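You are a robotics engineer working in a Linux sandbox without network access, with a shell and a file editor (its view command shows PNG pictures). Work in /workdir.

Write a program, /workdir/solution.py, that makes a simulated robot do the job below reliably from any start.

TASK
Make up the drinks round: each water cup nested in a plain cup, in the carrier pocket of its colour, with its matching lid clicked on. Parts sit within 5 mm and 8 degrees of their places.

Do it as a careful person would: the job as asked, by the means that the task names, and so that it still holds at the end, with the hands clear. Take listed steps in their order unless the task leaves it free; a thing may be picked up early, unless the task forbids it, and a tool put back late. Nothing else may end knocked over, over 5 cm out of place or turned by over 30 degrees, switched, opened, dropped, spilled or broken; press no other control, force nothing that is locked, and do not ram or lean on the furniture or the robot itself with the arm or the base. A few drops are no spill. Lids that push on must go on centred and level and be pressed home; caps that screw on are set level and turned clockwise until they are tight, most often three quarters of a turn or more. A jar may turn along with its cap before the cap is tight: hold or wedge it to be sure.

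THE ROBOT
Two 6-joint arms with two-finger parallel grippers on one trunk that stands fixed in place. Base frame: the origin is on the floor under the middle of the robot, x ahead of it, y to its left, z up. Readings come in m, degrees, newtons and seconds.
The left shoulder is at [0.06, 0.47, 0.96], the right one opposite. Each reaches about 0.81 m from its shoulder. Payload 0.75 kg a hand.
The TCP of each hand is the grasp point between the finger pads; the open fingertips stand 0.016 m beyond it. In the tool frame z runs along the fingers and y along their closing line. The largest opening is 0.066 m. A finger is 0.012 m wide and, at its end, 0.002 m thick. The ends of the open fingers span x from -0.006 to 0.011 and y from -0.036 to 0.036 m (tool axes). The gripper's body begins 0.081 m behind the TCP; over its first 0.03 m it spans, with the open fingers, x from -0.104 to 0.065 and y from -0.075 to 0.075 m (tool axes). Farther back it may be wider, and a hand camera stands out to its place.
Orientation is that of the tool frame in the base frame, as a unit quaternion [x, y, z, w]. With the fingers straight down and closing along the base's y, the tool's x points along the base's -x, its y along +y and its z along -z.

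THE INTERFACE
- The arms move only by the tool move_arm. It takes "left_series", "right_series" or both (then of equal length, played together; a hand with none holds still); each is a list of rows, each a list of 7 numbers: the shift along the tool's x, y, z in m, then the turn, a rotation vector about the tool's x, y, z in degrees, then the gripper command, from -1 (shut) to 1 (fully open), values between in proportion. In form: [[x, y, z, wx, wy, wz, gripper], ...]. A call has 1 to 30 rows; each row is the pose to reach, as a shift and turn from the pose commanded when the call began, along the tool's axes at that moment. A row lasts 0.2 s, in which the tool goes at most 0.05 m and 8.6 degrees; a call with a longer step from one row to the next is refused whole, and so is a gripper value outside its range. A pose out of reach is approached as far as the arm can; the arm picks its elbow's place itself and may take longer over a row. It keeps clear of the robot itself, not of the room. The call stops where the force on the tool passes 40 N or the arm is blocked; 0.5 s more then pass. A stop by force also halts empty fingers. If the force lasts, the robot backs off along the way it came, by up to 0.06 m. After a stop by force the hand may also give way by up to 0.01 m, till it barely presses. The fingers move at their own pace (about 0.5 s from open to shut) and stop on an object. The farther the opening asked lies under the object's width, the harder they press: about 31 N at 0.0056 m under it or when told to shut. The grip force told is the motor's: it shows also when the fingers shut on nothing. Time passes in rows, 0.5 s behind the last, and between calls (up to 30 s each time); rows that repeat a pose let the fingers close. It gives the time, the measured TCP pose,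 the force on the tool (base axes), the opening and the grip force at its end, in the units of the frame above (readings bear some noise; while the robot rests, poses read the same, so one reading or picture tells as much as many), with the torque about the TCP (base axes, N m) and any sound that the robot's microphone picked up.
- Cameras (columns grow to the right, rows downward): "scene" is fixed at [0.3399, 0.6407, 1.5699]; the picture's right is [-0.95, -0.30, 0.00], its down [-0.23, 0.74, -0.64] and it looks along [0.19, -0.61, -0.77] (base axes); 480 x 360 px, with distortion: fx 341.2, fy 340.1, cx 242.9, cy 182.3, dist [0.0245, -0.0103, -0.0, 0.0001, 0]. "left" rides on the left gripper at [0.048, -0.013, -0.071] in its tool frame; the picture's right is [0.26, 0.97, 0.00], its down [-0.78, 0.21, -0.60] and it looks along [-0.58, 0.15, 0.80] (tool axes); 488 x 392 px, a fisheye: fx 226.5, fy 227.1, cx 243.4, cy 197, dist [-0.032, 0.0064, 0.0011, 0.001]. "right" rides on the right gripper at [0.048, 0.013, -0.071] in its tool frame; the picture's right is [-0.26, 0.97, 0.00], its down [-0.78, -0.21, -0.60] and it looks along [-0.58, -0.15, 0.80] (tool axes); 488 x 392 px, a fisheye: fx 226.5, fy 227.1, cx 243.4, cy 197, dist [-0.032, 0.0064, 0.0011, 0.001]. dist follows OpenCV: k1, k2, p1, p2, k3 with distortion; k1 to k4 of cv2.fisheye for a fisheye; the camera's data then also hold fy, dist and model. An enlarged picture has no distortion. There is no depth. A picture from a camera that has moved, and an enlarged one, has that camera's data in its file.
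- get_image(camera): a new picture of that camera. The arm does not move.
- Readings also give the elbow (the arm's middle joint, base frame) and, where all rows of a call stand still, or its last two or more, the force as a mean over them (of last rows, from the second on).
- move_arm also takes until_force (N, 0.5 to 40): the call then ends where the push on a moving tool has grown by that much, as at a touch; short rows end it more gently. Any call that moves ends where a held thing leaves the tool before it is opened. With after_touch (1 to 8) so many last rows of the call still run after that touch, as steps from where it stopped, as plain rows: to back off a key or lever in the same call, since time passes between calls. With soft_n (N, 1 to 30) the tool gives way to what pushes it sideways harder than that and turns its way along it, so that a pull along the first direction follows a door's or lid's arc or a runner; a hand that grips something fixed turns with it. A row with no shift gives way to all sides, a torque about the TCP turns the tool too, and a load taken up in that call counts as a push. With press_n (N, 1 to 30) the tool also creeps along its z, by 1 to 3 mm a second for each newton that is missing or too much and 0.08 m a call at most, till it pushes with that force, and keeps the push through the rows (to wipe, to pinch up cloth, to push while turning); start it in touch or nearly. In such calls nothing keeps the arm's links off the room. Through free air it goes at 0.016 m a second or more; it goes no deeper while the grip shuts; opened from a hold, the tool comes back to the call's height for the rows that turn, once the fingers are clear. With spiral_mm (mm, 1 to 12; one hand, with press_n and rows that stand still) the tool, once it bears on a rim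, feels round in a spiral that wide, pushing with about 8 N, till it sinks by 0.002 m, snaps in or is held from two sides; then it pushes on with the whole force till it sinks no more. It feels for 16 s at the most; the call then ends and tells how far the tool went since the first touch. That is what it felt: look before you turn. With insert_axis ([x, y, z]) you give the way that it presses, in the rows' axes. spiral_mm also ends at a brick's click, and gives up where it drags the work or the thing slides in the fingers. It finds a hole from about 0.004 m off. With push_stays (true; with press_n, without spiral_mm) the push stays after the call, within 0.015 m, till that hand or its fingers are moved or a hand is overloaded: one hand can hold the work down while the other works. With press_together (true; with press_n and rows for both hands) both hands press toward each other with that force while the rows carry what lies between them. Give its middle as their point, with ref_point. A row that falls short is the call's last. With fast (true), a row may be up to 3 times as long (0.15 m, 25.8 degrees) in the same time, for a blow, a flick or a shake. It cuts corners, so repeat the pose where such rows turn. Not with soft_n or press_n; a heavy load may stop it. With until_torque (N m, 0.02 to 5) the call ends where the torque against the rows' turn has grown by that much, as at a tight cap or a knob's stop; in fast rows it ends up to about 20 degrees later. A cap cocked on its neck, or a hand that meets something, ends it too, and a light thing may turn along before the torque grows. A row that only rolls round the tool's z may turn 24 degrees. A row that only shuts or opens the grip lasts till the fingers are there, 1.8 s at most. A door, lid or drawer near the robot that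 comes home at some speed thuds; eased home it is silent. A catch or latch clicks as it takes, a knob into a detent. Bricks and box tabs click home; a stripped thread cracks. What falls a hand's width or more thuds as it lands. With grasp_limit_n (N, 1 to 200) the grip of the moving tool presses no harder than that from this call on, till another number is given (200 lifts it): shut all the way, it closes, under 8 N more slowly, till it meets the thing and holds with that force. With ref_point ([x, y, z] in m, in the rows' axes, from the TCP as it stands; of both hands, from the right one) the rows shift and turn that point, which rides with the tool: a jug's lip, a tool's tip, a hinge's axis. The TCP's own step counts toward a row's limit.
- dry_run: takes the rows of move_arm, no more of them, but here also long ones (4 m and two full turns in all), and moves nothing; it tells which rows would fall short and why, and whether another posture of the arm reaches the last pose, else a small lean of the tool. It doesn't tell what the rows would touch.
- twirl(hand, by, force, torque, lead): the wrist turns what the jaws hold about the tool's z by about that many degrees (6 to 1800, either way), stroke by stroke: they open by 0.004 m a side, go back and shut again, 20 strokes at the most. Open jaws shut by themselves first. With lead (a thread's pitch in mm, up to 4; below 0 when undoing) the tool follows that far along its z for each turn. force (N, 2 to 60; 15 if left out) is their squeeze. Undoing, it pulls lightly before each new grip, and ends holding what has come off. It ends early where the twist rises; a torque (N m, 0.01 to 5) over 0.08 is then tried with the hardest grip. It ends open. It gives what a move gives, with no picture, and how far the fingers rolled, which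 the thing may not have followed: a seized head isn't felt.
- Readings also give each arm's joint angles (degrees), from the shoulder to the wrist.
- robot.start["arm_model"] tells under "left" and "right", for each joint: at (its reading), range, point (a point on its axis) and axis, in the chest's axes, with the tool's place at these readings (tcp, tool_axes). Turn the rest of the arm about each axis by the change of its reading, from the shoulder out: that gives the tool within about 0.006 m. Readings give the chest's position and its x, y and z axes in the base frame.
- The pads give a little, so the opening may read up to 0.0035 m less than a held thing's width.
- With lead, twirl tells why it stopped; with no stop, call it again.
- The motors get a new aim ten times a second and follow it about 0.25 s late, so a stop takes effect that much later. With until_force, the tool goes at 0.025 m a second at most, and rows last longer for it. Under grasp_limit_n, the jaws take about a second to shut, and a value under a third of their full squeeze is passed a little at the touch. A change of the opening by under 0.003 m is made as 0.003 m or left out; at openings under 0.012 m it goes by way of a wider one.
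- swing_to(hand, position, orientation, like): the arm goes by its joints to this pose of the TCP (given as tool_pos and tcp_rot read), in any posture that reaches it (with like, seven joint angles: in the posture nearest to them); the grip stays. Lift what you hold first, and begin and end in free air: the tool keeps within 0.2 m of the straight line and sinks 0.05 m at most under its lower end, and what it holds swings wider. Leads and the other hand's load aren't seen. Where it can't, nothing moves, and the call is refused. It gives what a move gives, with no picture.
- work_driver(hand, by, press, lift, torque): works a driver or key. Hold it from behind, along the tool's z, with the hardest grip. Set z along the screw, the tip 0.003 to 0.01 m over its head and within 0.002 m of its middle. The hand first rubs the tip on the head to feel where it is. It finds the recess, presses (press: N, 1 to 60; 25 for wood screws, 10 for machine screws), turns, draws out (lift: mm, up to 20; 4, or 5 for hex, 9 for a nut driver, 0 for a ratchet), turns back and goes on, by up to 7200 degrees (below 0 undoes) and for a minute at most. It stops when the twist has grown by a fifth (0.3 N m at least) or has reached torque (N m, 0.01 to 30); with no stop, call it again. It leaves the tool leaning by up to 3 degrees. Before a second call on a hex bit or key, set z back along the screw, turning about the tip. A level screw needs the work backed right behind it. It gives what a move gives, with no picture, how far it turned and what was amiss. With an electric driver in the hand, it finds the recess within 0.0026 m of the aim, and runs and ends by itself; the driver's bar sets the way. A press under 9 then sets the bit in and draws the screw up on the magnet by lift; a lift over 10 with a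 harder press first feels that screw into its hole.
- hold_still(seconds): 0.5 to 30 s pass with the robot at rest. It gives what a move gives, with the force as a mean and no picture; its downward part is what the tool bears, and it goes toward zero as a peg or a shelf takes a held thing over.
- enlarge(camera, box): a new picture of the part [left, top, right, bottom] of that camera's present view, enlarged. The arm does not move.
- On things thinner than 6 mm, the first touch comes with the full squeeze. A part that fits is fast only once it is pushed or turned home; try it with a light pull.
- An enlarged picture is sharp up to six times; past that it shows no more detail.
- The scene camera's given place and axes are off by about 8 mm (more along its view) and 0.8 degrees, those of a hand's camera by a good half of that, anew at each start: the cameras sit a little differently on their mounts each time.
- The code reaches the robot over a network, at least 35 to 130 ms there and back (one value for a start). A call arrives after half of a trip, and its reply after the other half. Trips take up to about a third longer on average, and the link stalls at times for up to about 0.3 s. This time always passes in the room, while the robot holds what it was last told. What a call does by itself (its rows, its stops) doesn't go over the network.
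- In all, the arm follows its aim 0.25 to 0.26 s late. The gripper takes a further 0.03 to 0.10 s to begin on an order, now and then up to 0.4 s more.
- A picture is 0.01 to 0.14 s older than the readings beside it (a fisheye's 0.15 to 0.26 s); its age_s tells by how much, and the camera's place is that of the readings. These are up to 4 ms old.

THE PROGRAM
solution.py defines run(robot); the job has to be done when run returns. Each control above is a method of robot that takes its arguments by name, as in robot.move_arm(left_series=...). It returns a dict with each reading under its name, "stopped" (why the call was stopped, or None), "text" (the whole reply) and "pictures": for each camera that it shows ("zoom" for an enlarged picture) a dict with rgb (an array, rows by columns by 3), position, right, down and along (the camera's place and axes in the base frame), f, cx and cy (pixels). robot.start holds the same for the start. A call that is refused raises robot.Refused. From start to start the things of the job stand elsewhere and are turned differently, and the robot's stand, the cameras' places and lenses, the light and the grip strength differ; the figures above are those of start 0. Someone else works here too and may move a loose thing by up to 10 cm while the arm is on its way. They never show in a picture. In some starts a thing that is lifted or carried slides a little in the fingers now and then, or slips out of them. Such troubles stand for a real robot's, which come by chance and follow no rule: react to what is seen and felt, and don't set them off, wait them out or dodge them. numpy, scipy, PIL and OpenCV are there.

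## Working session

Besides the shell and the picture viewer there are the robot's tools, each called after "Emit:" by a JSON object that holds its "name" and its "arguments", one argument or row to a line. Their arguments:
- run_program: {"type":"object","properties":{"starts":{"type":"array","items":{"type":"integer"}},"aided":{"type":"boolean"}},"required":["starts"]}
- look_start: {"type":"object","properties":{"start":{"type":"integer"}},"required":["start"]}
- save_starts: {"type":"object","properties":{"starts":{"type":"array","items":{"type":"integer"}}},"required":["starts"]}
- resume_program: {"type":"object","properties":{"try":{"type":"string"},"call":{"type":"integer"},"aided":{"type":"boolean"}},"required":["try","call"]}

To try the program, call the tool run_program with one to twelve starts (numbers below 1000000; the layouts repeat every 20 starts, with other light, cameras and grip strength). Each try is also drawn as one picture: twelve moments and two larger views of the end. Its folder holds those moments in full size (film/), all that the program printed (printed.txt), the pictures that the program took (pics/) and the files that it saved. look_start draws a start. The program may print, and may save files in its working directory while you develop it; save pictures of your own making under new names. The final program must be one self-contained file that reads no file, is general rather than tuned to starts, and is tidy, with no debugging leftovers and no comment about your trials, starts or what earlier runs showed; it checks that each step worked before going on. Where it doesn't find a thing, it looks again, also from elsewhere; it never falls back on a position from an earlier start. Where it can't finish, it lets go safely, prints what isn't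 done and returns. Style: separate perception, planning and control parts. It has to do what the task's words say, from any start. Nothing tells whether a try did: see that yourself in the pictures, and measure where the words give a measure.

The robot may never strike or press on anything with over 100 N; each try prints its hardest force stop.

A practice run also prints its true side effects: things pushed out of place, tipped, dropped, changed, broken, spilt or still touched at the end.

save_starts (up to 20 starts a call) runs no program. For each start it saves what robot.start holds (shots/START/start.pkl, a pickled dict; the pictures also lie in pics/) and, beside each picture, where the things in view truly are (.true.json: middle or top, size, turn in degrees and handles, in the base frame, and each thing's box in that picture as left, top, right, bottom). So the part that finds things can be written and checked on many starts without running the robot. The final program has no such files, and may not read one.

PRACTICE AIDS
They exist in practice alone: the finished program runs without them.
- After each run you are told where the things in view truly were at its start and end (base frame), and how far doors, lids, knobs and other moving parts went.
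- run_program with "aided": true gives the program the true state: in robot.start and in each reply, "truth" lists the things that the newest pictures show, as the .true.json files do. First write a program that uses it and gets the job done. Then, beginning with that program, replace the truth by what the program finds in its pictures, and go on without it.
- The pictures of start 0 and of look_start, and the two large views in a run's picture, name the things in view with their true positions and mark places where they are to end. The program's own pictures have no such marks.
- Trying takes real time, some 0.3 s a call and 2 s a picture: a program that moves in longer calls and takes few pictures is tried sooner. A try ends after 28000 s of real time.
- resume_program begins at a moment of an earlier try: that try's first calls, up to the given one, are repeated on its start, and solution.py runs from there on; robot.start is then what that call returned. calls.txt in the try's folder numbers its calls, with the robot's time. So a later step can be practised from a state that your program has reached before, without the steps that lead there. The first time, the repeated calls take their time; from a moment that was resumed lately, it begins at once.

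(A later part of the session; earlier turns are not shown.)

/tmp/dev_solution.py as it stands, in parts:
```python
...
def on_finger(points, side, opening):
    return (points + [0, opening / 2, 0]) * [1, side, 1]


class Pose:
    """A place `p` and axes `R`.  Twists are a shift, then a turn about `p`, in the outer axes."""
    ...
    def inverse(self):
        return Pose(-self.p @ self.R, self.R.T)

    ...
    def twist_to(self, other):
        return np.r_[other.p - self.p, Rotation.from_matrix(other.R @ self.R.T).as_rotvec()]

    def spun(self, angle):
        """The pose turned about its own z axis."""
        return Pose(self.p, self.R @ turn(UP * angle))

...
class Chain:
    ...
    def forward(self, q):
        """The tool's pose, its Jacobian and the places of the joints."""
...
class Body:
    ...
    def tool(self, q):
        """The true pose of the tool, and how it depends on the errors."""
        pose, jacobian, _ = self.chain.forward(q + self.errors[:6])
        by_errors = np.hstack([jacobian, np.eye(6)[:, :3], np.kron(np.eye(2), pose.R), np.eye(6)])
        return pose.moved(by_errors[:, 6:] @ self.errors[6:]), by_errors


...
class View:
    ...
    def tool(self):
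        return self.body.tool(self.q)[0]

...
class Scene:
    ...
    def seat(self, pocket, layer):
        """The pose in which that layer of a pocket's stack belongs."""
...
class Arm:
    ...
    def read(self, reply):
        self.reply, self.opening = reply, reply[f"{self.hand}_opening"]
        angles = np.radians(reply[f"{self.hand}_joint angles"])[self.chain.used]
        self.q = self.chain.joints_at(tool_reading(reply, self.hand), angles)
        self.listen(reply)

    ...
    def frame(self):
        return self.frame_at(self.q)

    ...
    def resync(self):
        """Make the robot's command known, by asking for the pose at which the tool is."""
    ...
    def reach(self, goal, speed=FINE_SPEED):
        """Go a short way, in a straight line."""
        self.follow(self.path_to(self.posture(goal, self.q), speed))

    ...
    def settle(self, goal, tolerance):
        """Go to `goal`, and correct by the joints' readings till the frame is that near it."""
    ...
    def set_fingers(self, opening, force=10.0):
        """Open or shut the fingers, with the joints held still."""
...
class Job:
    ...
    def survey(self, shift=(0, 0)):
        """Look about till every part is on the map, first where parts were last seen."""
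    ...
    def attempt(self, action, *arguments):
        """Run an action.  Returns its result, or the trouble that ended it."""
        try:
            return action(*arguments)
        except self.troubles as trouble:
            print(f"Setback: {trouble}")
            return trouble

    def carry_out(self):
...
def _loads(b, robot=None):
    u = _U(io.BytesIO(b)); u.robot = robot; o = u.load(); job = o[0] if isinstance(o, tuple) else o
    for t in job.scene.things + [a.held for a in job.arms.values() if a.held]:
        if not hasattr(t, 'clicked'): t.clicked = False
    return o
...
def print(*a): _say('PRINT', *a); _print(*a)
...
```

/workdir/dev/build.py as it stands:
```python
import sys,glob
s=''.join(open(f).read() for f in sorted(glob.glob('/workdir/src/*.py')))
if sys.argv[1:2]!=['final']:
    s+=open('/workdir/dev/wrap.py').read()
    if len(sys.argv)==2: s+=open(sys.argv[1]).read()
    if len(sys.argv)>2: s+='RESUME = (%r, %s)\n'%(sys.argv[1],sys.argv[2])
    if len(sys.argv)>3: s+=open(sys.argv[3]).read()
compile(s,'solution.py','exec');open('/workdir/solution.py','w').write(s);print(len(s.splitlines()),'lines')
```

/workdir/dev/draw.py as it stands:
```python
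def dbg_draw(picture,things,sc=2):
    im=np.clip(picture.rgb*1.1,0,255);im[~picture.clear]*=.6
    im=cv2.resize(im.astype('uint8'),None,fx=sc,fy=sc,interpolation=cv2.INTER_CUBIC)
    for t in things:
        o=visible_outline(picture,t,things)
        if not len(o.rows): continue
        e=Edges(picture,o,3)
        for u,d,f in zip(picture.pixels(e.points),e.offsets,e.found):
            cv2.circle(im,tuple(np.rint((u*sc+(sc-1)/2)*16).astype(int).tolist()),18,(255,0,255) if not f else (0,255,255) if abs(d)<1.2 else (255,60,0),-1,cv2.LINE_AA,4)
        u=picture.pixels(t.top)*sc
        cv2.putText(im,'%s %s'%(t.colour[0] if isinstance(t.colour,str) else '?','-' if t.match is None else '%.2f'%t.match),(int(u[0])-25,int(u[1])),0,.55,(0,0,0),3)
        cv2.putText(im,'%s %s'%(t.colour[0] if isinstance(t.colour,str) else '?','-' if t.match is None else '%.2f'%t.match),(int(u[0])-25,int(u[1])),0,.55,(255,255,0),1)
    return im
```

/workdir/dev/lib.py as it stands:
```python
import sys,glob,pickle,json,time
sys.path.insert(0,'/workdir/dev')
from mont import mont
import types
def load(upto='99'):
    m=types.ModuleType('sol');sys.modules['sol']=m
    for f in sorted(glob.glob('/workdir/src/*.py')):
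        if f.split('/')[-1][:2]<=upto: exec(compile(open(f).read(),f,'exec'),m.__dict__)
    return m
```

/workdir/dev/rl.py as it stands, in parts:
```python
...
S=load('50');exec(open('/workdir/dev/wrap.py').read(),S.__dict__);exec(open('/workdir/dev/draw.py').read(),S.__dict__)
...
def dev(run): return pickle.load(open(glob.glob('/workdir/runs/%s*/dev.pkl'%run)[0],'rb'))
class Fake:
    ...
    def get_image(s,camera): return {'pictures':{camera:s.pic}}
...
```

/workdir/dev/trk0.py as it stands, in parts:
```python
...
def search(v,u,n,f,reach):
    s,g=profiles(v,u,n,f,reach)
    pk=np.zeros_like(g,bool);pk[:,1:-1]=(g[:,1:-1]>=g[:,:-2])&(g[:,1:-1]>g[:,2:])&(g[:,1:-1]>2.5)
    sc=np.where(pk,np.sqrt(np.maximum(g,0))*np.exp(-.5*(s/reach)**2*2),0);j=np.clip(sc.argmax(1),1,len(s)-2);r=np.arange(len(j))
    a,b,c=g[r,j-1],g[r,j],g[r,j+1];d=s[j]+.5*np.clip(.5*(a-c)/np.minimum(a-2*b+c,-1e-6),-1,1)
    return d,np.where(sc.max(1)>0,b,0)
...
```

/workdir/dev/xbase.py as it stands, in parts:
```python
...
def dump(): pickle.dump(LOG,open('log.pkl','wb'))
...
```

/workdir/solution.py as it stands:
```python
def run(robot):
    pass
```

```bash
cd /workdir; ls runs | tail -30; cat dev/rl.py dev/tr.py; grep -v "stops so far" runs/020_start33/log.txt | grep -n -E "#1(4[0-9]|5[0-9]) " | cut -c1-260
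```

```text
018_start10
018_start26
018_start29
019_start0
019_start10
019_start12
019_start19
019_start22
019_start26
019_start29
019_start37
020_start24
020_start26
020_start30
020_start31
020_start32
020_start33
020_start34
020_start36
020_start39
020_start40
020_start41
020_start42
021_start33
022_start33
023_start33
024_start33
025_start41
026_start33
027_start33
"""replay looks: rl.py RUN i j k ...  (draws overlays after re-running each look)"""
from lib import *
import copy
S=load('50');exec(open('/workdir/dev/wrap.py').read(),S.__dict__);exec(open('/workdir/dev/draw.py').read(),S.__dict__)
globals().update({k:v for k,v in S.__dict__.items() if k[:2]!='__' and k!='print'})
def dev(run): return pickle.load(open(glob.glob('/workdir/runs/%s*/dev.pkl'%run)[0],'rb'))
class Fake:
    n=0;t=0;truth=None
    def __init__(s,L): s.pic=dict(L['pic']);s.pic['rgb']=cv2.imdecode(s.pic['rgb'],1);s.n=L['n']
    def get_image(s,camera): return {'pictures':{camera:s.pic}}
def replay(L,job=None):
    R=Fake(L);job=job or S._loads(L['state'],R);arm=job.arms[L['hand']];arm.robot=R;views=[];v0=arm.view
    def view(): views.append(v0());return views[-1]
    type(arm).view,keep=(lambda s:view()),type(arm).view
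    try: job.look(arm)
    except S.Setback as e: print('SETBACK',e)
    type(arm).view=keep
    return job,views[0]
if __name__=='__main__':
    D=dev(sys.argv[1]);ims=[]
    for i in map(int,sys.argv[2:]):
        job,v=replay(D['looks'][i]);print(i,S._LOG[-1]);ims.append(dbg_draw(v.picture,job.scene.located+v.held))
    mont(ims,'/workdir/pics/m.png',min(3,len(ims)) if len(ims)!=4 else 2,1,1 if len(ims)==1 else .8 if len(ims) in(2,4) else .6)
"""tr.py RUN x y i j : truth of things near (x,y) in looks i..j"""
import pickle,sys,glob,numpy as np
D=pickle.load(open(glob.glob('/workdir/runs/%s*/dev.pkl'%sys.argv[1])[0],'rb')); p=np.array(sys.argv[2:4],float)
for i in range(int(sys.argv[4]),int(sys.argv[5])+1):
    L=D['looks'][i]; print(i,'#%d'%L['n'],' | '.join('%s %s y%s t%s'%(t['name'],np.round(np.array(t['centre'])*1000,1).tolist(),t['yaw'],t.get('tilt')) for t in L['truth'] if np.linalg.norm(t['centre'][:2]-p)<.045))
186:  #140 LOOK47 r t248 [-0.   0.  -0.3] [ 0.  -0.1  0. ]  C:87 rwc:84 gwc:97 
188:   #141 fingers 0.047 -> 0.0540 force 6.1 drift [ 0.9 -0.3  0.3]
189:   #142 r move n10 err [-0.3  0.1 -0.7] [-0.2  0.4  0.2] want [0.92, -22.11, -3.35, -1.89, 25.47, 4.05] miss [0.01, 0.12, -0.2, -1.03, 0.42, 0.77] F [-0.4, -1.2, -10.1]
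190:  #143 LOOK48 r t254 [ 0.1 -0.   0.2] [-0.1  0.1  0. ] HELD 0.85 sq0.092 [ 1.  -0.5  0.2] [-0.4 -0.3  0. ] C:97 ywc:88 pc:89 bwc:74 
193:   #144 r move n19 err [-2.   0.1  0.2] [ 0.2  0.1 -0. ] want [23.01, 59.18, -96.98, 5.24, 37.51, -3.22] miss [-0.04, -0.64, 1.16, 0.19, -0.45, -0.01] F [-17.0, -20.9, -2.1]
194:  #145 LOOK49 r t260 [-0.4 -0.4  0.3] [ 0.  0. -0.] HELD 0.86 sq0.094 [-0.4  0.1  0.1] [0.1 0.6 0. ] pc:96 
195:   #146 r move n6 err [-2.7  1.1 -3.5] [0.2 0.7 0.1] want [0.15, 2.28, 1.75, -1.19, -4.7, 1.01] miss [0.02, -0.04, 0.4, 0.45, 0.31, -0.31] F [4.5, 4.1, 4.1]
196:   #147 r move n1 err [-0.6  1.2 -0.8] [0.3 0.1 0. ] want [0.0, 0.04, -0.41, -0.64, -0.3, 0.54] miss [0.03, -0.03, 0.15, 0.37, 0.01, -0.13] F [-8.1, -7.5, -2.8]
197:  #148 LOOK50 r t264 [ 0.1  0.  -0.3] [-0.  0.  0.] HELD 0.80 sq0.096 [-0.2 -0.1  0.1] [-0.2 -0.1  0. ] pc:87 
199:   #149 r move n9 err [-2.8  1.8 -4.2] [ 0.2  0.3 -0.1] want [-0.1, 4.42, 1.55, -0.87, -6.02, 0.97] miss [0.13, -0.16, 0.97, -0.2, -0.46, 0.46] F [-0.5, 0.2, 3.3]
200:   #150 r move n1 err [-1.7  0.8 -1.1] [0.1 0.5 0.3] want [-0.1, 0.16, -0.98, -0.2, 0.48, 0.02] miss [-0.04, -0.06, 0.08, 1.05, 0.42, -1.1] F [-16.6, -18.7, 1.1]
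201:   #151 r move n1 err [ 1.4 -0.1  2.8] [-0.1 -0.3  0.1] want [0.01, 0.05, -0.07, -0.73, -0.43, 0.71] miss [-0.03, -0.05, -0.3, 0.26, 0.06, -0.4] F [-4.4, -5.7, -0.4]
202:   #152 r move n1 err [-0.7  0.6 -0.3] [0.2 0.1 0.1] want [0.04, 0.05, 0.29, -0.43, -0.06, 0.6] miss [-0.02, -0.12, 0.26, 0.51, -0.08, -0.42] F [-0.8, -0.8, -0.7]
203:   #153 fingers 0.066 -> 0.0657 force 0.1 drift [0.  0.6 0.2]
204:   #154 r move n9 err [1.  1.9 0. ] [ 0.3 -0.1  0.4] want [0.04, -6.0, -4.37, 0.99, 10.36, -1.05] miss [-0.03, 0.19, -0.3, 1.06, -0.04, -0.9] F [-3.8, -3.8, -7.2]
205:  #155 LOOK51 r t276 [-0.1 -1.  -0. ] [-0.  0. -0.]  rwc:100 
209:   #156 r move n8 err [ 0.8  2.2 -0.7] [ 0.2 -0.1  0.1] want [-14.13, -15.21, 15.95, 1.65, 31.46, -3.33] miss [0.11, 0.09, 0.01, 0.24, -0.23, -0.02] F [15.6, 12.9, 0.3]
210:  #157 LOOK52 r t280 [-0.4 -0.9 -1.2] [ 0.1 -0.1 -0. ]  C:97 ywc:98 gwc:100 pc:88 pc:98 pc:83 bwc:100 
211:   #158 r move n12 err [ 0.7 -0.1  0.4] [-0.1 -0.  -0.2] want [-0.06, 4.64, 6.79, -0.4, -11.17, 0.21] miss [0.06, 0.09, -0.24, -0.22, 0.13, 0.35] F [2.3, 1.8, 4.6]
212:  #159 LOOK53 r t284 [0.3 0.2 0.1] [-0.   0.1  0. ]  C:98 ywc:87 gwc:100 pc:95 
```

```bash
cd /workdir; cat > dev/x1.py <<'EOF'
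import sys
RUN,CALL,MODE=sys.argv[1],int(sys.argv[2]),sys.argv[3]
import pickle
D=pickle.load(open('/workdir/runs/%s/dev.pkl'%RUN,'rb')); calls={c[0]:c for c in D['calls']}
kw=calls[CALL+1][2]; nxt=calls[CALL+2][2]
print({k:(v[0] if k.endswith('series') else v) for k,v in kw.items()}, calls[CALL][3]['right_opening'],calls[CALL][3]['left_opening'])
src='''
import numpy as np
KW=%r
NXT=%r
MODE=%r
def run(robot):
    key=[k for k in KW if k.endswith('series')][0]; hand=key.split('_')[0]
    def show(tag):
        r=robot.get_image(camera=hand); p=np.array(R[hand+'_tool_pos'])
        print(tag,R[hand+'_opening'],R[hand+'_finger_force'],R.get('heard'),R['stopped'],[(t['name'],np.round(np.array(t['centre'])*1000,1).tolist(),t['yaw']) for t in r['truth'] if np.linalg.norm(np.array(t['centre'][:2])-p[:2])<.04])
    R=robot.start; show('before')
    row=KW[key][0][:6]; g=lambda mm:2*mm/66-1
    for i,(mms,lim) in enumerate(eval(MODE)):
        R=robot.move_arm(**{key:[(row if i==0 else [0]*6)+[g(mm)] for mm in mms]},grasp_limit_n=lim); show(str(mms[-1]))
    R=robot.move_arm(**NXT)
'''%(kw,nxt,MODE)
open('/workdir/solution.py','w').write(src)
EOF
python3 dev/x1.py 020_start33 152 "[([66]*8,10)]"
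```

```text
{'right_series': [-0.004020616151706258, 0.0006208026841809983, -0.0012781113414199099, -0.24062091618627682, -0.4667305101714453, 0.08493796210053862, 1.0], 'grasp_limit_n': 10.0} 0.054 0.0657
```

Emit:
{"name": "resume_program", "arguments": {
  "try": "020_start33",
  "call": 152,
  "aided": true
}}

```text
start 33: the program ran to its end; ended at 277 s after 4 calls; force stops 0; side effects: none; picture: runs/028_start33/film.png
truly, at the start (base frame, m): cup carrier middle [0.49, 0.04, 0.771], turned -90.0 degrees; plain cup middle [0.549, 0.217, 0.786], turned -11.0 degrees; water cup middle [0.414, -0.289, 0.786], turned 127.0 degrees; plain cup middle [0.555, 0.354, 0.786], turned -116.0 degrees; water cup middle [0.43, -0.179, 0.786], turned -172.0 degrees; plain cup middle [0.424, 0.21, 0.786], turned 71.0 degrees; water cup middle [0.576, -0.274, 0.786], turned -50.0 degrees; plain cup middle [0.36, 0.306, 0.786], turned 127.0 degrees; water cup middle [0.544, -0.123, 0.786], turned 146.0 degrees; cup lid middle [0.337, -0.006, 0.763], turned -90.0 degrees; cup lid middle [0.322, 0.197, 0.763], turned -128.0 degrees; cup lid middle [0.324, -0.138, 0.763], turned -144.0 degrees; cup lid middle [0.337, 0.084, 0.763], turned -90.0 degrees; drinks tray middle [0.445, 0.04, 0.754], turned -90.0 degrees
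truly, at the end (base frame, m): cup carrier middle [0.49, 0.04, 0.771], turned -90.0 degrees; plain cup middle [0.536, -0.006, 0.79], turned -25.0 degrees; water cup middle [0.534, 0.087, 0.803], turned 142.0 degrees; plain cup middle [0.534, 0.087, 0.79], turned -146.0 degrees; water cup middle [0.536, -0.006, 0.804], turned -167.0 degrees; plain cup middle [0.445, -0.006, 0.79], turned 53.0 degrees; water cup middle [0.576, -0.274, 0.786], turned -50.0 degrees; plain cup middle [0.445, 0.086, 0.79], turned 109.0 degrees; water cup middle [0.544, -0.123, 0.786], turned 146.0 degrees; cup lid middle [0.337, -0.006, 0.763], turned -90.0 degrees; cup lid middle [0.322, 0.197, 0.763], turned -128.0 degrees; cup lid middle [0.324, -0.138, 0.763], turned -144.0 degrees; cup lid middle [0.337, 0.084, 0.763], turned -90.0 degrees; drinks tray middle [0.445, 0.04, 0.754], turned -90.0 degrees; drinks leaflet middle [0.77, 0.064, 0.883], turned -102.0 degrees
before 0.054 5.8 None None [('water cup', [536.0, 86.0, 807.0], 146.0), ('plain cup', [536.0, 87.0, 790.0], -143.0)]
66 0.0657 0.0 None None [('water cup', [534.0, 87.0, 803.0], 142.0), ('plain cup', [534.0, 87.0, 790.0], -146.0)]
```

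```bash
cd /workdir/dev; python3 - <<'EOF'
import pickle
D=pickle.load(open('/workdir/runs/020_start33/dev.pkl','rb'))
for i in (50,51,52):
    for t in D['looks'][i]['truth']:
        if t['name'] in('water cup','cup carrier') or t['name'] not in ('plain cup','cup lid'): print(i,t)
calls={c[0]:c for c in D['calls']}
for n in (152,153): print({k:v for k,v in calls[n][3].items() if not k.startswith('left')})
EOF
OMP_NUM_THREADS=1 python3 s2.py 015 016 020
```

```text
50 {'name': 'cup carrier', 'centre': [0.49, 0.04, 0.771], 'size': [0.188, 0.188, 0.032], 'yaw': -90.0, 'tilt': 0, 'foot_top_z': [0.755, 0.787]}
50 {'name': 'water cup', 'centre': [0.535, 0.086, 0.859], 'size': [0.061, 0.061, 0.062], 'yaw': 146.0, 'tilt': 1, 'foot_top_z': [0.827, 0.891]}
50 {'name': 'water cup', 'centre': [0.537, -0.006, 0.804], 'size': [0.061, 0.061, 0.062], 'yaw': -167.0, 'tilt': 0, 'foot_top_z': [0.773, 0.835]}
50 {'name': 'water cup', 'centre': [0.576, -0.274, 0.786], 'size': [0.061, 0.061, 0.062], 'yaw': -50.0, 'tilt': 0, 'foot_top_z': [0.755, 0.817]}
50 {'name': 'water cup', 'centre': [0.544, -0.123, 0.786], 'size': [0.061, 0.061, 0.062], 'yaw': 146.0, 'tilt': 0, 'foot_top_z': [0.755, 0.817]}
50 {'name': 'drinks tray', 'centre': [0.445, 0.04, 0.754], 'size': [0.74, 0.32, 0.008], 'yaw': -90.0, 'tilt': 0, 'foot_top_z': [0.75, 0.758]}
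50 {'name': 'drinks leaflet', 'centre': [0.77, 0.064, 0.883], 'size': [0.42, 0.193, 0.265], 'yaw': -102.0, 'tilt': 0, 'foot_top_z': [0.75, 1.015]}
51 {'name': 'cup carrier', 'centre': [0.49, 0.041, 0.771], 'size': [0.188, 0.188, 0.032], 'yaw': -89.0, 'tilt': 0, 'foot_top_z': [0.755, 0.787]}
51 {'name': 'water cup', 'centre': [0.534, 0.088, 0.803], 'size': [0.061, 0.061, 0.062], 'yaw': 117.0, 'tilt': 0, 'foot_top_z': [0.772, 0.834]}
51 {'name': 'water cup', 'centre': [0.536, -0.004, 0.804], 'size': [0.061, 0.061, 0.062], 'yaw': -168.0, 'tilt': 0, 'foot_top_z': [0.773, 0.835]}
51 {'name': 'water cup', 'centre': [0.576, -0.274, 0.786], 'size': [0.061, 0.061, 0.062], 'yaw': -50.0, 'tilt': 0, 'foot_top_z': [0.755, 0.817]}
51 {'name': 'water cup', 'centre': [0.544, -0.123, 0.786], 'size': [0.061, 0.061, 0.062], 'yaw': 146.0, 'tilt': 0, 'foot_top_z': [0.755, 0.817]}
51 {'name': 'drinks tray', 'centre': [0.445, 0.04, 0.754], 'size': [0.74, 0.32, 0.008], 'yaw': -90.0, 'tilt': 0, 'foot_top_z': [0.75, 0.758]}
51 {'name': 'drinks leaflet', 'centre': [0.77, 0.064, 0.883], 'size': [0.42, 0.193, 0.265], 'yaw': -102.0, 'tilt': 0, 'foot_top_z': [0.75, 1.015]}
52 {'name': 'cup carrier', 'centre': [0.49, 0.041, 0.771], 'size': [0.188, 0.188, 0.032], 'yaw': -89.0, 'tilt': 0, 'foot_top_z': [0.755, 0.787]}
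52 {'name': 'water cup', 'centre': [0.534, 0.088, 0.803], 'size': [0.061, 0.061, 0.062], 'yaw': 117.0, 'tilt': 0, 'foot_top_z': [0.772, 0.834]}
52 {'name': 'water cup', 'centre': [0.536, -0.004, 0.804], 'size': [0.061, 0.061, 0.062], 'yaw': -168.0, 'tilt': 0, 'foot_top_z': [0.773, 0.835]}
52 {'name': 'water cup', 'centre': [0.576, -0.274, 0.786], 'size': [0.061, 0.061, 0.062], 'yaw': -50.0, 'tilt': 0, 'foot_top_z': [0.755, 0.817]}
52 {'name': 'water cup', 'centre': [0.544, -0.123, 0.786], 'size': [0.061, 0.061, 0.062], 'yaw': 146.0, 'tilt': 0, 'foot_top_z': [0.755, 0.817]}
52 {'name': 'drinks tray', 'centre': [0.445, 0.04, 0.754], 'size': [0.74, 0.32, 0.008], 'yaw': -90.0, 'tilt': 0, 'foot_top_z': [0.75, 0.758]}
52 {'name': 'drinks leaflet', 'centre': [0.77, 0.064, 0.883], 'size': [0.42, 0.193, 0.265], 'yaw': -102.0, 'tilt': 0, 'foot_top_z': [0.75, 1.015]}
{'stopped': None, 'time_s': 271.1, 'right_tool_pos': [0.5309, 0.0882, 0.8408], 'right_tcp_rot': [-0.37, 0.821, 0.173, 0.399], 'right_ft_force': [-0.8, -0.8, -0.7], 'right_mean force': [2.48, 3.45, -1.1], 'right_wrist_torque': [0.26, -0.15, 0.0], 'right_opening': 0.054, 'right_finger_force': 5.1, 'right_joint angles': [50.4, 59.9, 0.0, 48.4, -6.1, 20.5, 6.5], 'right_elbow': [0.2439, -0.247, 1.0591], "right joints allow a turn about the tool's z of": [170.0, -180.0], 'chest position': [-0.0001, 0.0, 0.9601], 'chest axes': [[1.0, 0.0, 0.0], [0.0, 1.0, 0.0], [0.0, 0.0, 1.0]], 'truth': [{'name': 'cup carrier', 'centre': [0.49, 0.04, 0.771], 'size': [0.188, 0.188, 0.032], 'yaw': -90.0, 'tilt': 0, 'foot_top_z': [0.755, 0.787]}, {'name': 'plain cup', 'centre': [0.537, -0.006, 0.79], 'size': [0.061, 0.061, 0.062], 'yaw': -25.0, 'tilt': 0, 'foot_top_z': [0.759, 0.821]}, {'name': 'water cup', 'centre': [0.536, 0.086, 0.807], 'size':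 [0.061, 0.061, 0.062], 'yaw': 146.0, 'tilt': 1, 'foot_top_z': [0.775, 0.838]}, {'name': 'plain cup', 'centre': [0.536, 0.087, 0.79], 'size': [0.061, 0.061, 0.062], 'yaw': -143.0, 'tilt': 1, 'foot_top_z': [0.758, 0.822]}, {'name': 'water cup', 'centre': [0.537, -0.006, 0.804], 'size': [0.061, 0.061, 0.062], 'yaw': -167.0, 'tilt': 0, 'foot_top_z': [0.773, 0.835]}, {'name': 'plain cup', 'centre': [0.445, -0.006, 0.79], 'size': [0.061, 0.061, 0.062], 'yaw': 53.0, 'tilt': 0, 'foot_top_z': [0.759, 0.821]}, {'name': 'water cup', 'centre': [0.576, -0.274, 0.786], 'size': [0.061, 0.061, 0.062], 'yaw': -50.0, 'tilt': 0, 'foot_top_z': [0.755, 0.817]}, {'name': 'plain cup', 'centre': [0.445, 0.086, 0.79], 'size': [0.061, 0.061, 0.062], 'yaw': 109.0, 'tilt': 0, 'foot_top_z': [0.759, 0.821]}, {'name': 'water cup', 'centre': [0.544, -0.123, 0.786], 'size': [0.061, 0.061, 0.062], 'yaw': 146.0, 'tilt': 0, 'foot_top_z': [0.755, 0.817]}, {'name': 'cup lid', 'centre': [0.337, -0.006, 0.763], 'size': [0.066, 0.066, 0.017], 'yaw': -90.0, 'tilt': 0, 'foot_top_z': [0.755, 0.772]}, {'name': 'cup lid', 'centre': [0.322, 0.197, 0.763], 'size': [0.066, 0.066, 0.017], 'yaw': -128.0, 'tilt': 0, 'foot_top_z': [0.755, 0.772]}, {'name': 'cup lid', 'centre': [0.324, -0.138, 0.763], 'size': [0.066, 0.066, 0.017], 'yaw': -144.0, 'tilt': 0, 'foot_top_z': [0.755, 0.772]}, {'name': 'cup lid', 'centre': [0.337, 0.084, 0.763], 'size': [0.066, 0.066, 0.017], 'yaw': -90.0, 'tilt': 0, 'foot_top_z': [0.755, 0.772]}, {'name': 'drinks tray', 'centre': [0.445, 0.04, 0.754], 'size': [0.74, 0.32, 0.008], 'yaw': -90.0, 'tilt': 0, 'foot_top_z': [0.75, 0.758]}, {'name': 'drinks leaflet', 'centre': [0.77, 0.064, 0.883], 'size': [0.42, 0.193, 0.265], 'yaw': -102.0, 'tilt': 0, 'foot_top_z': [0.75, 1.015]}]}
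{'stopped': None, 'time_s': 273.4, 'right_tool_pos': [0.5307, 0.0885, 0.841], 'right_tcp_rot': [-0.369, 0.822, 0.174, 0.398], 'right_ft_force': [2.9, 3.8, -0.1], 'right_mean force': [2.44, 3.42, -0.68], 'right_wrist_torque': [-0.26, 0.12, -0.01], 'right_opening': 0.0657, 'right_finger_force': 0.1, 'right_joint angles': [50.5, 59.9, 0.0, 48.4, -6.0, 20.4, 6.7], 'right_elbow': [0.2439, -0.247, 1.0591], "right joints allow a turn about the tool's z of": [170.0, -180.0], 'chest position': [-0.0001, 0.0, 0.9601], 'chest axes': [[1.0, 0.0, 0.0], [0.0, 1.0, 0.0], [0.0, 0.0, 1.0]], 'truth': [{'name': 'cup carrier', 'centre': [0.49, 0.041, 0.771], 'size': [0.188, 0.188, 0.032], 'yaw': -89.0, 'tilt': 0, 'foot_top_z': [0.755, 0.787]}, {'name': 'plain cup', 'centre': [0.536, -0.004, 0.79], 'size': [0.061, 0.061, 0.062], 'yaw': -26.0, 'tilt': 0, 'foot_top_z': [0.759, 0.821]}, {'name': 'water cup', 'centre': [0.534, 0.088, 0.803], 'size': [0.061, 0.061, 0.062], 'yaw': 117.0, 'tilt': 0, 'foot_top_z': [0.772, 0.834]}, {'name': 'plain cup', 'centre': [0.534, 0.088, 0.79], 'size': [0.061, 0.061, 0.062], 'yaw': -171.0, 'tilt': 0, 'foot_top_z': [0.759, 0.821]}, {'name': 'water cup', 'centre': [0.536, -0.004, 0.804], 'size': [0.061, 0.061, 0.062], 'yaw': -168.0, 'tilt': 0, 'foot_top_z': [0.773, 0.835]}, {'name': 'plain cup', 'centre': [0.446, -0.005, 0.79], 'size': [0.061, 0.061, 0.062], 'yaw': 54.0, 'tilt': 0, 'foot_top_z': [0.759, 0.821]}, {'name': 'water cup', 'centre': [0.576, -0.274, 0.786], 'size': [0.061, 0.061, 0.062], 'yaw': -50.0, 'tilt': 0, 'foot_top_z': [0.755, 0.817]}, {'name': 'plain cup', 'centre': [0.443, 0.088, 0.79], 'size': [0.061, 0.061, 0.062], 'yaw': 111.0, 'tilt': 0, 'foot_top_z': [0.759, 0.821]}, {'name': 'water cup', 'centre': [0.544, -0.123, 0.786], 'size': [0.061,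 0.061, 0.062], 'yaw': 146.0, 'tilt': 0, 'foot_top_z': [0.755, 0.817]}, {'name': 'cup lid', 'centre': [0.337, -0.006, 0.763], 'size': [0.066, 0.066, 0.017], 'yaw': -90.0, 'tilt': 0, 'foot_top_z': [0.755, 0.772]}, {'name': 'cup lid', 'centre': [0.322, 0.197, 0.763], 'size': [0.066, 0.066, 0.017], 'yaw': -128.0, 'tilt': 0, 'foot_top_z': [0.755, 0.772]}, {'name': 'cup lid', 'centre': [0.324, -0.138, 0.763], 'size': [0.066, 0.066, 0.017], 'yaw': -144.0, 'tilt': 0, 'foot_top_z': [0.755, 0.772]}, {'name': 'cup lid', 'centre': [0.337, 0.084, 0.763], 'size': [0.066, 0.066, 0.017], 'yaw': -90.0, 'tilt': 0, 'foot_top_z': [0.755, 0.772]}, {'name': 'drinks tray', 'centre': [0.445, 0.04, 0.754], 'size': [0.74, 0.32, 0.008], 'yaw': -90.0, 'tilt': 0, 'foot_top_z': [0.75, 0.758]}, {'name': 'drinks leaflet', 'centre': [0.77, 0.064, 0.883], 'size': [0.42, 0.193, 0.265], 'yaw': -102.0, 'tilt': 0, 'foot_top_z': [0.75, 1.015]}]}
117
tilt 0 18 26 plain yaw [0 0 0 0 0 1 1 1 1 1 1 2 2 2 2 2 2 2 2 2 3 3 3 4 5 6]
tilt 18 26 19 plain yaw [ 0  0  1  1  1  1  2  2  2  2  2  3  3  3  4  4  6 13 43]
tilt 26 34 27 plain yaw [0 0 0 0 0 0 1 1 1 1 1 2 2 2 2 2 3 3 3 3 3 4 4 5 5 6 6]
tilt 34 42 22 plain yaw [ 0  0  0  0  0  0  1  1  1  1  1  1  2  2  2  4  5  5  6  8 10 37]
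tilt 42 60 23 plain yaw [ 0  0  0  0  1  1  1  1  1  1  1  2  2  2  2  3  3  3  3  4  4 13 26]
height 0 15 2 plain yaw [2 3]
height 15 16 16 plain yaw [0 0 0 1 1 1 1 1 2 2 2 2 4 4 5 6]
height 16 17 30 plain yaw [ 0  0  0  0  0  0  0  1  1  1  1  1  1  1  2  2  2  2  2  2  2  3  3  3  4  4  4  5 13 26]
height 17 18 41 plain yaw [ 0  0  0  0  0  0  0  0  0  1  1  1  1  1  1  1  1  1  1  2  2  2  2  2  2  2  2  3  3  3  3  3  3  3  3  4  5  5  6 10 13]
height 18 19 21 plain yaw [ 0  0  0  0  1  1  1  1  1  2  2  2  2  2  2  3  4  6  6  6 43]
height 19 30 7 plain yaw [ 1  3  3  4  5  8 37]
020_start30 tilt 50 [-1.   1.8 17.6] [-1.5 -0.3 -2.4] -17.0 -13.0 shift 4.1 803.0 None
020_start41 tilt 53 [-0.5  0.5 17.5] [0.5 0.5 1. ] 3.0 -3.0 shift 4.1 803.0 None
020_start33 tilt 52 [-1.3  0.8 16.6] [0.  0.6 0.2] -29.0 -26.0 shift 3.6 803.0 None
016_start37 tilt 54 [-2.2  0.3 16.3] [-0.6 -0.6 -0.4] 0.0 0.0 shift 2.8 802.0 None
020_start30 tilt 28 [ 2.8 -0.5 17.8] [ 0.  -0.1  0.4] -1.0 0.0 shift 2.8 805.0 None
/015_start0 tilt 50 [-1.1 -0.4 16.1] [-0.7 -0.3  0.1] 0.0 1.0 shift 2.2 805.0 None
/015_start0 tilt 39 [-2.7 -0.2 18.1] [ 0.6 -0.   0.2] 0.0 0.0 shift 2.2 803.0 None
015_start16 tilt 31 [-2.2 -0.2 17.6] [0.8 0.3 0.2] 0.0 5.0 shift 2.2 803.0 None
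```

```bash
cd /workdir/dev; cat > s3.py <<'EOF'
"""water-cup releases: tip clearance, and what moves in the opening call"""
from rl import *
rows=[]
for run in sorted(sum((glob.glob('/workdir/runs/%s_*'%a) for a in sys.argv[1:]),[])):
    D=pickle.load(open(run+'/dev.pkl','rb')); calls={c[0]:c for c in D['calls']}; prev=None
    for i,L in enumerate(D['looks']):
        job=S._loads(L['state'],Fake(L)); arm=job.arms[L['hand']]
        if prev and not arm.held:
            pj,pa,PL=prev
            k=[n for n in range(PL['n']+1,L['n']) if 'grasp_limit_n' in calls[n][2]]
            if k:
                k=k[0]; lc=pa.frame@(UP*.031)
                near=lambda T,nm,p:min((t for t in T if t['name']==nm),key=lambda t:np.linalg.norm(np.array(t['centre'][:2])-p[:2]),default=None)
                w0,w1,p0,p1=[near(calls[m][3].get('truth',[]),n,lc) for n in('water cup','plain cup') for m in (k-1,k)]
                if all(x and np.linalg.norm(x['centre'][:2]-lc[:2])<.012 for x in (w0,w1,p0,p1)):
                    pa.read(calls[k-1][3]); f0=pa.frame; e=np.array(w0['centre'])-f0@(UP*.031)
                    tips=np.array([f0@pa.grip@on_finger(TIP_FRONT,s,pa.opening) for s in (-1,1)])+e
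                    c0,c1=[near(calls[m][3]['truth'],'cup carrier',lc) for m in (k-1,k)]
                    d=lambda a,b:np.linalg.norm(np.array(a['centre'][:2])-b['centre'][:2])*1000 if a and b else np.nan
                    dy=lambda a,b:(b['yaw']-a['yaw']+180)%360-180
                    rows.append((run[-11:],k,np.degrees(np.arccos(-pa.grip.R[2,2])),(tips[:,2].min()-p0['centre'][2]-.031)*1000,(w0['centre'][2]-w1['centre'][2])*1000,d(w0,p0),w0['tilt'],p0['tilt'],dy(w0,w1),dy(p0,p1),d(w0,w1),d(c0,c1),pa.opening*1000,w1['centre'][2]*1000,(w0['yaw']-p0['yaw'])%360))
        prev=(job,arm,L) if arm.held and arm.held.kind=='cup' and arm.held.colour!='white' else None
A=np.array([r[2:] for r in rows],float); print(len(A),'tilt tipclear fall offs wt pt wyaw pyaw wshift cshift opening z relyaw'); print(np.nanpercentile(A,[0,10,50,90,100],axis=0))
for r in sorted(rows,key=lambda r:-abs(r[8])-abs(r[9])-4*r[10])[:14]: print(*r[:2],np.array(r[2:],float))
pickle.dump(rows,open('/tmp/rel.pkl','wb'))
EOF
OMP_NUM_THREADS=1 python3 s3.py 015 016 020
```

```text
116 tilt tipclear fall offs wt pt wyaw pyaw wshift cshift opening z relyaw
[[ 13.1   0.2   0.    0.    0.    0.  -48.  -43.    0.    0.   51.8 801.    0. ]
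 [ 15.9   1.8   2.    0.    0.    0.   -3.5  -2.5   0.    0.   52.8 802.   28.5]
 [ 30.8   4.1   4.    1.    1.    0.    0.    0.    1.    0.   53.5 802.  188. ]
 [ 50.1   6.4   6.5   1.4   2.    1.    2.    3.    2.    0.   54.1 805.  304.5]
 [ 56.1  10.6   9.    2.2   3.    4.   35.   36.    5.    2.2  54.5 806.  358. ]]
015_start10 227 [ 23.5   6.2   6.    1.4   1.    0.  -48.  -43.    3.    0.   53.6 803.  275. ]
016_start23 145 [ 39.4   6.4   4.    0.    0.    0.   35.   36.    2.    1.   53.8 805.   11. ]
020_start33 153 [ 52.3   3.9   4.    1.    1.    1.  -29.  -28.    2.8   1.   54.  803.  289. ]
020_start30 181 [ 50.5   4.6   5.    1.    2.    0.  -17.  -15.    4.2   2.2  54.1 803.   74. ]
020_start34 133 [ 25.6   2.    3.    1.    2.    2.   11.   12.    1.4   2.2  52.8 804.  347. ]
020_start41 149 [ 53.3   3.5   4.    0.    2.    1.    3.   -2.    4.5   2.   54.  803.   49. ]
020_start30 247 [ 27.7   6.3   3.    1.    1.    1.   -1.    1.    5.    0.   53.7 805.  277. ]
020_start31 232 [ 31.4   1.8   5.    1.4   1.    1.   -4.   -1.    2.8   0.   53.6 802.  255. ]
015_start16 114 [ 30.9   9.    5.    1.    2.    1.   -1.    5.    2.2   0.   52.9 803.   78. ]
016_start35 154 [ 27.7   3.5   5.    0.    1.    1.   -6.    3.    1.4   0.   52.8 802.  153. ]
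016_start28 178 [ 20.1   4.6   4.    1.4   0.    0.    6.    2.    1.4   0.   53.3 803.  247. ]
016_start35 118 [ 39.2   2.3   4.    0.    1.    1.    5.   -3.    1.4   0.   52.8 802.   82. ]
020_start42 188 [ 16.4   4.9   4.    0.    0.    0.   -7.   -1.    1.4   0.   54.  803.   42. ]
020_start30 199 [ 35.6   5.2   6.    0.    1.    0.    1.   -6.    1.4   0.   54.1 802.  245. ]
```

```bash
cd /workdir; python3 - <<'EOF'
import glob,re,numpy as np
for run in sorted(glob.glob('runs/015_*')+glob.glob('runs/016_*')+glob.glob('runs/020_*')):
    cur='';first=False
    for l in open(run+'/log.txt'):
        if l.startswith('TAKE'): cur=' '.join(l.split()[1:5]);n=0
        m=re.search(r'#(\d+) LOOK.*HELD (\S+) sq(\S+) \[(.*?)\] \[(.*?)\]',l)
        if m:
            n+=1;s=np.array(m[4].split(),float);r=np.array(m[5].split(),float)
            if np.linalg.norm(s)>3 or np.linalg.norm(r[:2])>4: print(run[5:],cur,'#'+m[1],'n',n,m[2],s,r)
EOF
```

```text
015_start12 left plain cup [521.9 #28 n 2 0.86 [-0.9 -0.1  5.4] [-0.4 -2.4  0. ]
015_start12 right blue water cup #118 n 1 0.95 [3.1 1.2 1. ] [ 1.7 -3.   0. ]
015_start16 left red water cup #108 n 1 0.88 [ 3.3  2.5 -3.6] [ 1.7 -1.4  0. ]
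016_start23 left plain cup [372.8 #111 n 1 0.92 [ 2.8 -1.3 -0.6] [-0.1  0.4  0. ]
016_start25 right plain cup [414.4 #86 n 2 0.82 [-1.   0.2  4.4] [-0.2 -3.5  0. ]
016_start33 left plain cup [550.6 #51 n 3 0.81 [0.4 0.8 3.6] [ 0.6 -1.1 -0. ]
016_start33 right red water cup #130 n 2 0.77 [ 0.1  3.  -1.2] [2.7 0.1 0. ]
016_start33 right red water cup #133 n 3 0.85 [-3.9  0.3 -0.8] [0.4 3.  0. ]
016_start35 left plain cup [431.8 #92 n 1 0.81 [ 2.  -2.4  1. ] [-0.5 -0.5 -0. ]
016_start35 right yellow lid [337.2 #273 n 4 0.92 [ 0.7  0.  -0. ] [-0.1 -4.9 -0. ]
016_start37 left plain cup [500.3 #75 n 1 0.92 [ 3.3 -0.6  0.2] [ 0.2 -0.8 -0. ]
016_start37 left blue lid [318.4 #197 n 3 0.85 [0.4 0.  0.1] [ 0.3 -4.1 -0. ]
016_start37 left green lid [ #266 n 1 0.92 [1.1 1.4 3. ] [ 0.1  0.  -0. ]
016_start38 right red water cup #98 n 2 0.86 [-0.  -4.  -2.1] [-3.9  0.3  0. ]
020_start30 right yellow water cup #236 n 1 0.90 [ 2.1 -2.4 -0.5] [-0.8  0.   0. ]
020_start32 left yellow lid [339. #286 n 3 0.93 [ 0.4 -0.2 -0.9] [-4.7 -5.6  0.1]
020_start32 left yellow lid [339. #291 n 5 0.98 [ 0.  -0.1 -0.3] [-1.4 -4.   0. ]
020_start32 left yellow lid [339. #302 n 7 0.98 [ 0.2 -0.5  1.7] [-4.7 -3.2 -1.4]
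020_start33 right blue water cup #116 n 1 0.99 [ 2.7  0.4 -2.3] [-0.1 -1.2 -0. ]
020_start34 right red water cup #147 n 2 1.00 [ 0.3 -3.6 -2.6] [-3.2  0.4 -0. ]
020_start41 left plain cup [507.1 #95 n 1 0.94 [ 0.5 -3.1  0.2] [-0.5 -0.1 -0. ]
020_start41 left red lid [376.3 #227 n 1 1.00 [ 1.2 -2.2  2.1] [ 0.  -0.1  0. ]
020_start41 right green lid [ #322 n 6 0.98 [ 1.  -0.2  0.7] [-1.1 -6.2 -0.8]
020_start41 right green lid [ #328 n 7 0.97 [ 1.6 -0.1  0.4] [ -0.  -11.6  -1.2]
020_start41 right green lid [ #334 n 8 1.00 [13.8 -2.7  3.6] [ -6.6 -13.9  17.1]
020_start41 left green lid [370.3 #371 n 4 0.92 [0.6 0.1 0.5] [ 0.9 -4.6  0.2]
020_start42 left plain cup [521.7 #24 n 1 0.87 [0.8 3.  0.2] [ 0.5 -0.1  0. ]
020_start42 right plain cup [292.4 #58 n 1 0.99 [3.3 1.7 0.1] [-1.  -2.8  0. ]
020_start42 left red lid [315.4 #205 n 2 0.97 [ 0.1 -0.2 -3.5] [-0.6 -1.2 -3. ]
```

```bash
cd /workdir/dev; python3 - <<'EOF'
import pickle,numpy as np
rows=pickle.load(open('/tmp/rel.pkl','rb')); A=np.array([r[2:] for r in rows],float)
z=A[:,11]; ry=A[:,12]+A[:,6]-A[:,7]
for N in (6,8,10,12,14,16,18,20,24,32): print(N,abs(((z-z.mean())*np.exp(1j*N*np.radians(ry))).mean()).round(2),end='; ')
print()
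for N in (12,):
    P=360/N; ph=(ry+P/2)%P-P/2; ph0=(A[:,12]+P/2)%P-P/2
    for lo in range(0,16,2):
        m=(abs(ph)>=lo)&(abs(ph)<lo+2); print(lo,z[m].astype(int)-800)
    for r,a,b in zip(rows,ph0,ph):
        if abs(r[9])>10 or r[10]>2.7: print(r[0],a,b)
EOF
```

```text
6 0.09; 8 0.04; 10 0.15; 12 0.08; 14 0.07; 16 0.13; 18 0.09; 20 0.72; 24 0.21; 32 0.04; 
0 [3 3 2 2 2 2 2 2 3 2 2 3 2 2 2 2 3]
2 [5 5 3 6 5 5 5]
4 [5 5 5 5]
6 [2 3 2 3 2 2 2 2 4 3 2 2 2 2 2 3 2 3 2 2 3 2 3 2 2 3 3 3]
8 [4 5 5 5 4 5 4 3]
10 [5 5 3 2 2 4 2]
12 [3 3 1 2 3 3 2 2 2 5 2 2 2 2 2 2 2 3 1 2 4 2 3 2 2 2 3 2 2 3 2 2 2 2 2 2 3
 3 2 2 4 6 5]
14 [5 4]
015_start10 5.0 0.0
016_start23 11.0 10.0
020_start30 14.0 12.0
020_start30 7.0 5.0
020_start31 -15.0 12.0
020_start33 -11.0 -12.0
020_start34 -13.0 -14.0
020_start41 -11.0 -6.0
```

```bash
cd /workdir/dev; python3 - <<'EOF'
import pickle,numpy as np
rows=pickle.load(open('/tmp/rel.pkl','rb')); A=np.array([r[2:] for r in rows],float)
z=A[:,11]; ry=A[:,12]+A[:,6]-A[:,7]
P=18; ph=(ry+P/2)%P-P/2; ph0=(A[:,12]+P/2)%P-P/2
for lo in range(0,10):
    m=(abs(ph)==lo); print(lo,z[m].astype(int)-800)
for lo in range(0,10):
    m=(abs(ph0)==lo); print('from',lo,abs(ph[m]).astype(int))
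for r,a,b in zip(rows,ph0,ph):
    if abs(r[9])>10 or r[10]>2.7: print(r[0],a,b,r[4])
EOF
```

```text
0 [3 2 3 3 2 1 2 2 3 3 2 2 2 2 2 3 2 2 2 2 2 2 2 2 2 2 4 2 2 3 3 2 2 3 2 2 3
 2 2 2 2 2 2 2 2 2 3 2 2 2 3 3 2 2 2 2 2 2 2 2 3 3 2 3 2 2 2 2 2 3 2 2 3 3
 2 2 3 3 3]
1 [3 3 3 1 2]
2 [2 3 2]
3 [5 4]
4 [5 3 4 4]
5 [5 5 6]
6 [5 4 3 4 5]
7 [5 5]
8 [5 5 5 5 5 5 5 5 4]
9 [4 6 5 5]
from 0 [0 1 0 0 0 0 0 0 0 0]
from 1 [0 0 0 0 0 0 0 0 0 0 0 0 0]
from 2 [0 0 0 0 0 0 0 0 0 0 0 0]
from 3 [0 0 0 0 0 0 0 0 0 3 0]
from 4 [0 0 0 0 0 0 0 0 0 0 0 0]
from 5 [4 0 0 1 0 0 1 3 0 0 0 1 2 2 4 0 0 0]
from 6 [4 0 5 4 0 0 0 6 5 2 0]
from 7 [0 6 8 0 0 1 6 7 6 0 5]
from 8 [8 9 8 0 0 0 8 8 7 8 6]
from 9 [9 9 9 8 0 8 8]
015_start10 5.0 0.0 6.000000000000005
016_start23 -7.0 -8.0 4.0000000000000036
020_start30 2.0 0.0 5.000000000000004
020_start30 7.0 5.0 3.0000000000000027
020_start31 3.0 0.0 5.000000000000004
020_start33 1.0 0.0 4.0000000000000036
020_start34 5.0 4.0 3.0000000000000027
020_start41 -5.0 0.0 4.0000000000000036
```

```bash
cd /workdir/dev; cat > e9.py <<'EOF'
import random, json
def _near(T, nm, p): return min((t for t in T if t['name'] == nm), key=lambda t: np.linalg.norm(np.array(t['centre'][:2]) - p[:2]), default=None)
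def _open(arm, mms, lim):
    still = arm.chain.forward(arm.q - arm.lag(arm.q, 0))[0]; o = arm.command; tw = o.twist_to(still)
    row = np.r_[tw[:3] @ o.R, tw[3:] @ o.R / DEG].tolist()
    arm.read(arm.robot.move_arm(**{arm.hand + '_series': [row + [2 * m / 66 - 1] for m in mms]}, grasp_limit_n=lim))
    arm.command, arm.fingers = still, mms[-1] / 1000
MODES = {'fast': ([66] * 6, 10), 'slow': ([54, 54, 57, 57, 57, 60, 60, 60, 63, 63, 66, 66], 10), 'weak': ([66] * 8, 1)}
def _loop(job, arm, pose, stack):
    R = arm.robot; R.get_image(camera=arm.hand); res = []; home = arm.frame; tilt = np.degrees(np.arccos(-arm.grip.R[2, 2]))
    arm.read(R.hold_still(seconds=.5)); T = lambda nm: _near(arm.reply['truth'], nm, home.p)
    C = lambda nm: np.array(T(nm)['centre']); e = C('water cup') - arm.frame @ (UP * .031); grip0 = arm.grip; yaw = home.yaw
    for rep in range(REPS):
        mode, h = random.choice(list(MODES)), random.choice(HEIGHTS)
        try:
            if rep:
                arm.grip = grip0; w, p = C('water cup'), C('plain cup')
                arm.settle(Pose(np.r_[w[:2], max(w[2], p[2] + .0155)] - e - UP * .031).spun(yaw), CLOSE)
                arm.set_fingers(.047, 9.)
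                arm.grip = Pose(C('water cup') - e - UP * .031).spun(yaw).inverse() @ arm.body.tool(arm.q)[0]
                p = C('plain cup'); yaw = home.yaw + random.uniform(-6, 6) * DEG
                arm.reach(Pose(p - e + UP * (.03 - .031)).spun(arm.frame.yaw))
                if C('plain cup')[2] > .793:
                    res.append('lifted'); arm.settle(Pose(p - e + UP * (.014 - .031)).spun(arm.frame.yaw), CLOSE); arm.set_fingers(OPENING); continue
                arm.reach(Pose(p - e + UP * (.035 - .031)).spun(yaw))
                arm.settle(Pose(p - e + UP * (.013 + h - .031) + np.r_[np.random.randn(2) * .0006, 0]).spun(yaw), CLOSE * [1.5, 1, 1])
            b = [T(n) for n in ('water cup', 'plain cup', 'cup carrier')]
            _open(arm, *MODES[mode]); a = [T(n) for n in ('water cup', 'plain cup', 'cup carrier')]
            res.append(dict(mode=mode, h=h, tilt=tilt, b=b, a=a, n=R.n, heard=arm.reply.get('heard')))
        except Setback as s:
            res.append(str(s)); arm.resync(); arm.set_fingers(OPENING)
        json.dump(res, open('res.json', 'w'))
    raise SystemError('done')
REPS, HEIGHTS = 60, (.004,)
def fresh(job, R):
    for _ in range(8):
        if job.attempt(job.find_carrier) is True: break
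    job.survey(); sc = job.scene
    far = max(range(4), key=lambda k: min(np.linalg.norm(sc.seat(k, 0).p - b.chain.shoulder) for b in sc.bodies.values()))
    job.open_pockets = lambda: [far]; lg = Job.let_go
    def let_go(s, arm, pose, stack=None):
        if stack is not None and arm.held.colour != 'white': _loop(s, arm, pose, stack)
        lg(s, arm, pose, stack)
    Job.let_go = let_go; cls = type(job); op = job.__dict__.pop('open_pockets'); cls.open_pockets = lambda s: [far]
    try: job.carry_out()
    except SystemError: pass
EOF
python3 build.py e9.py
```

```text
1982 lines
```

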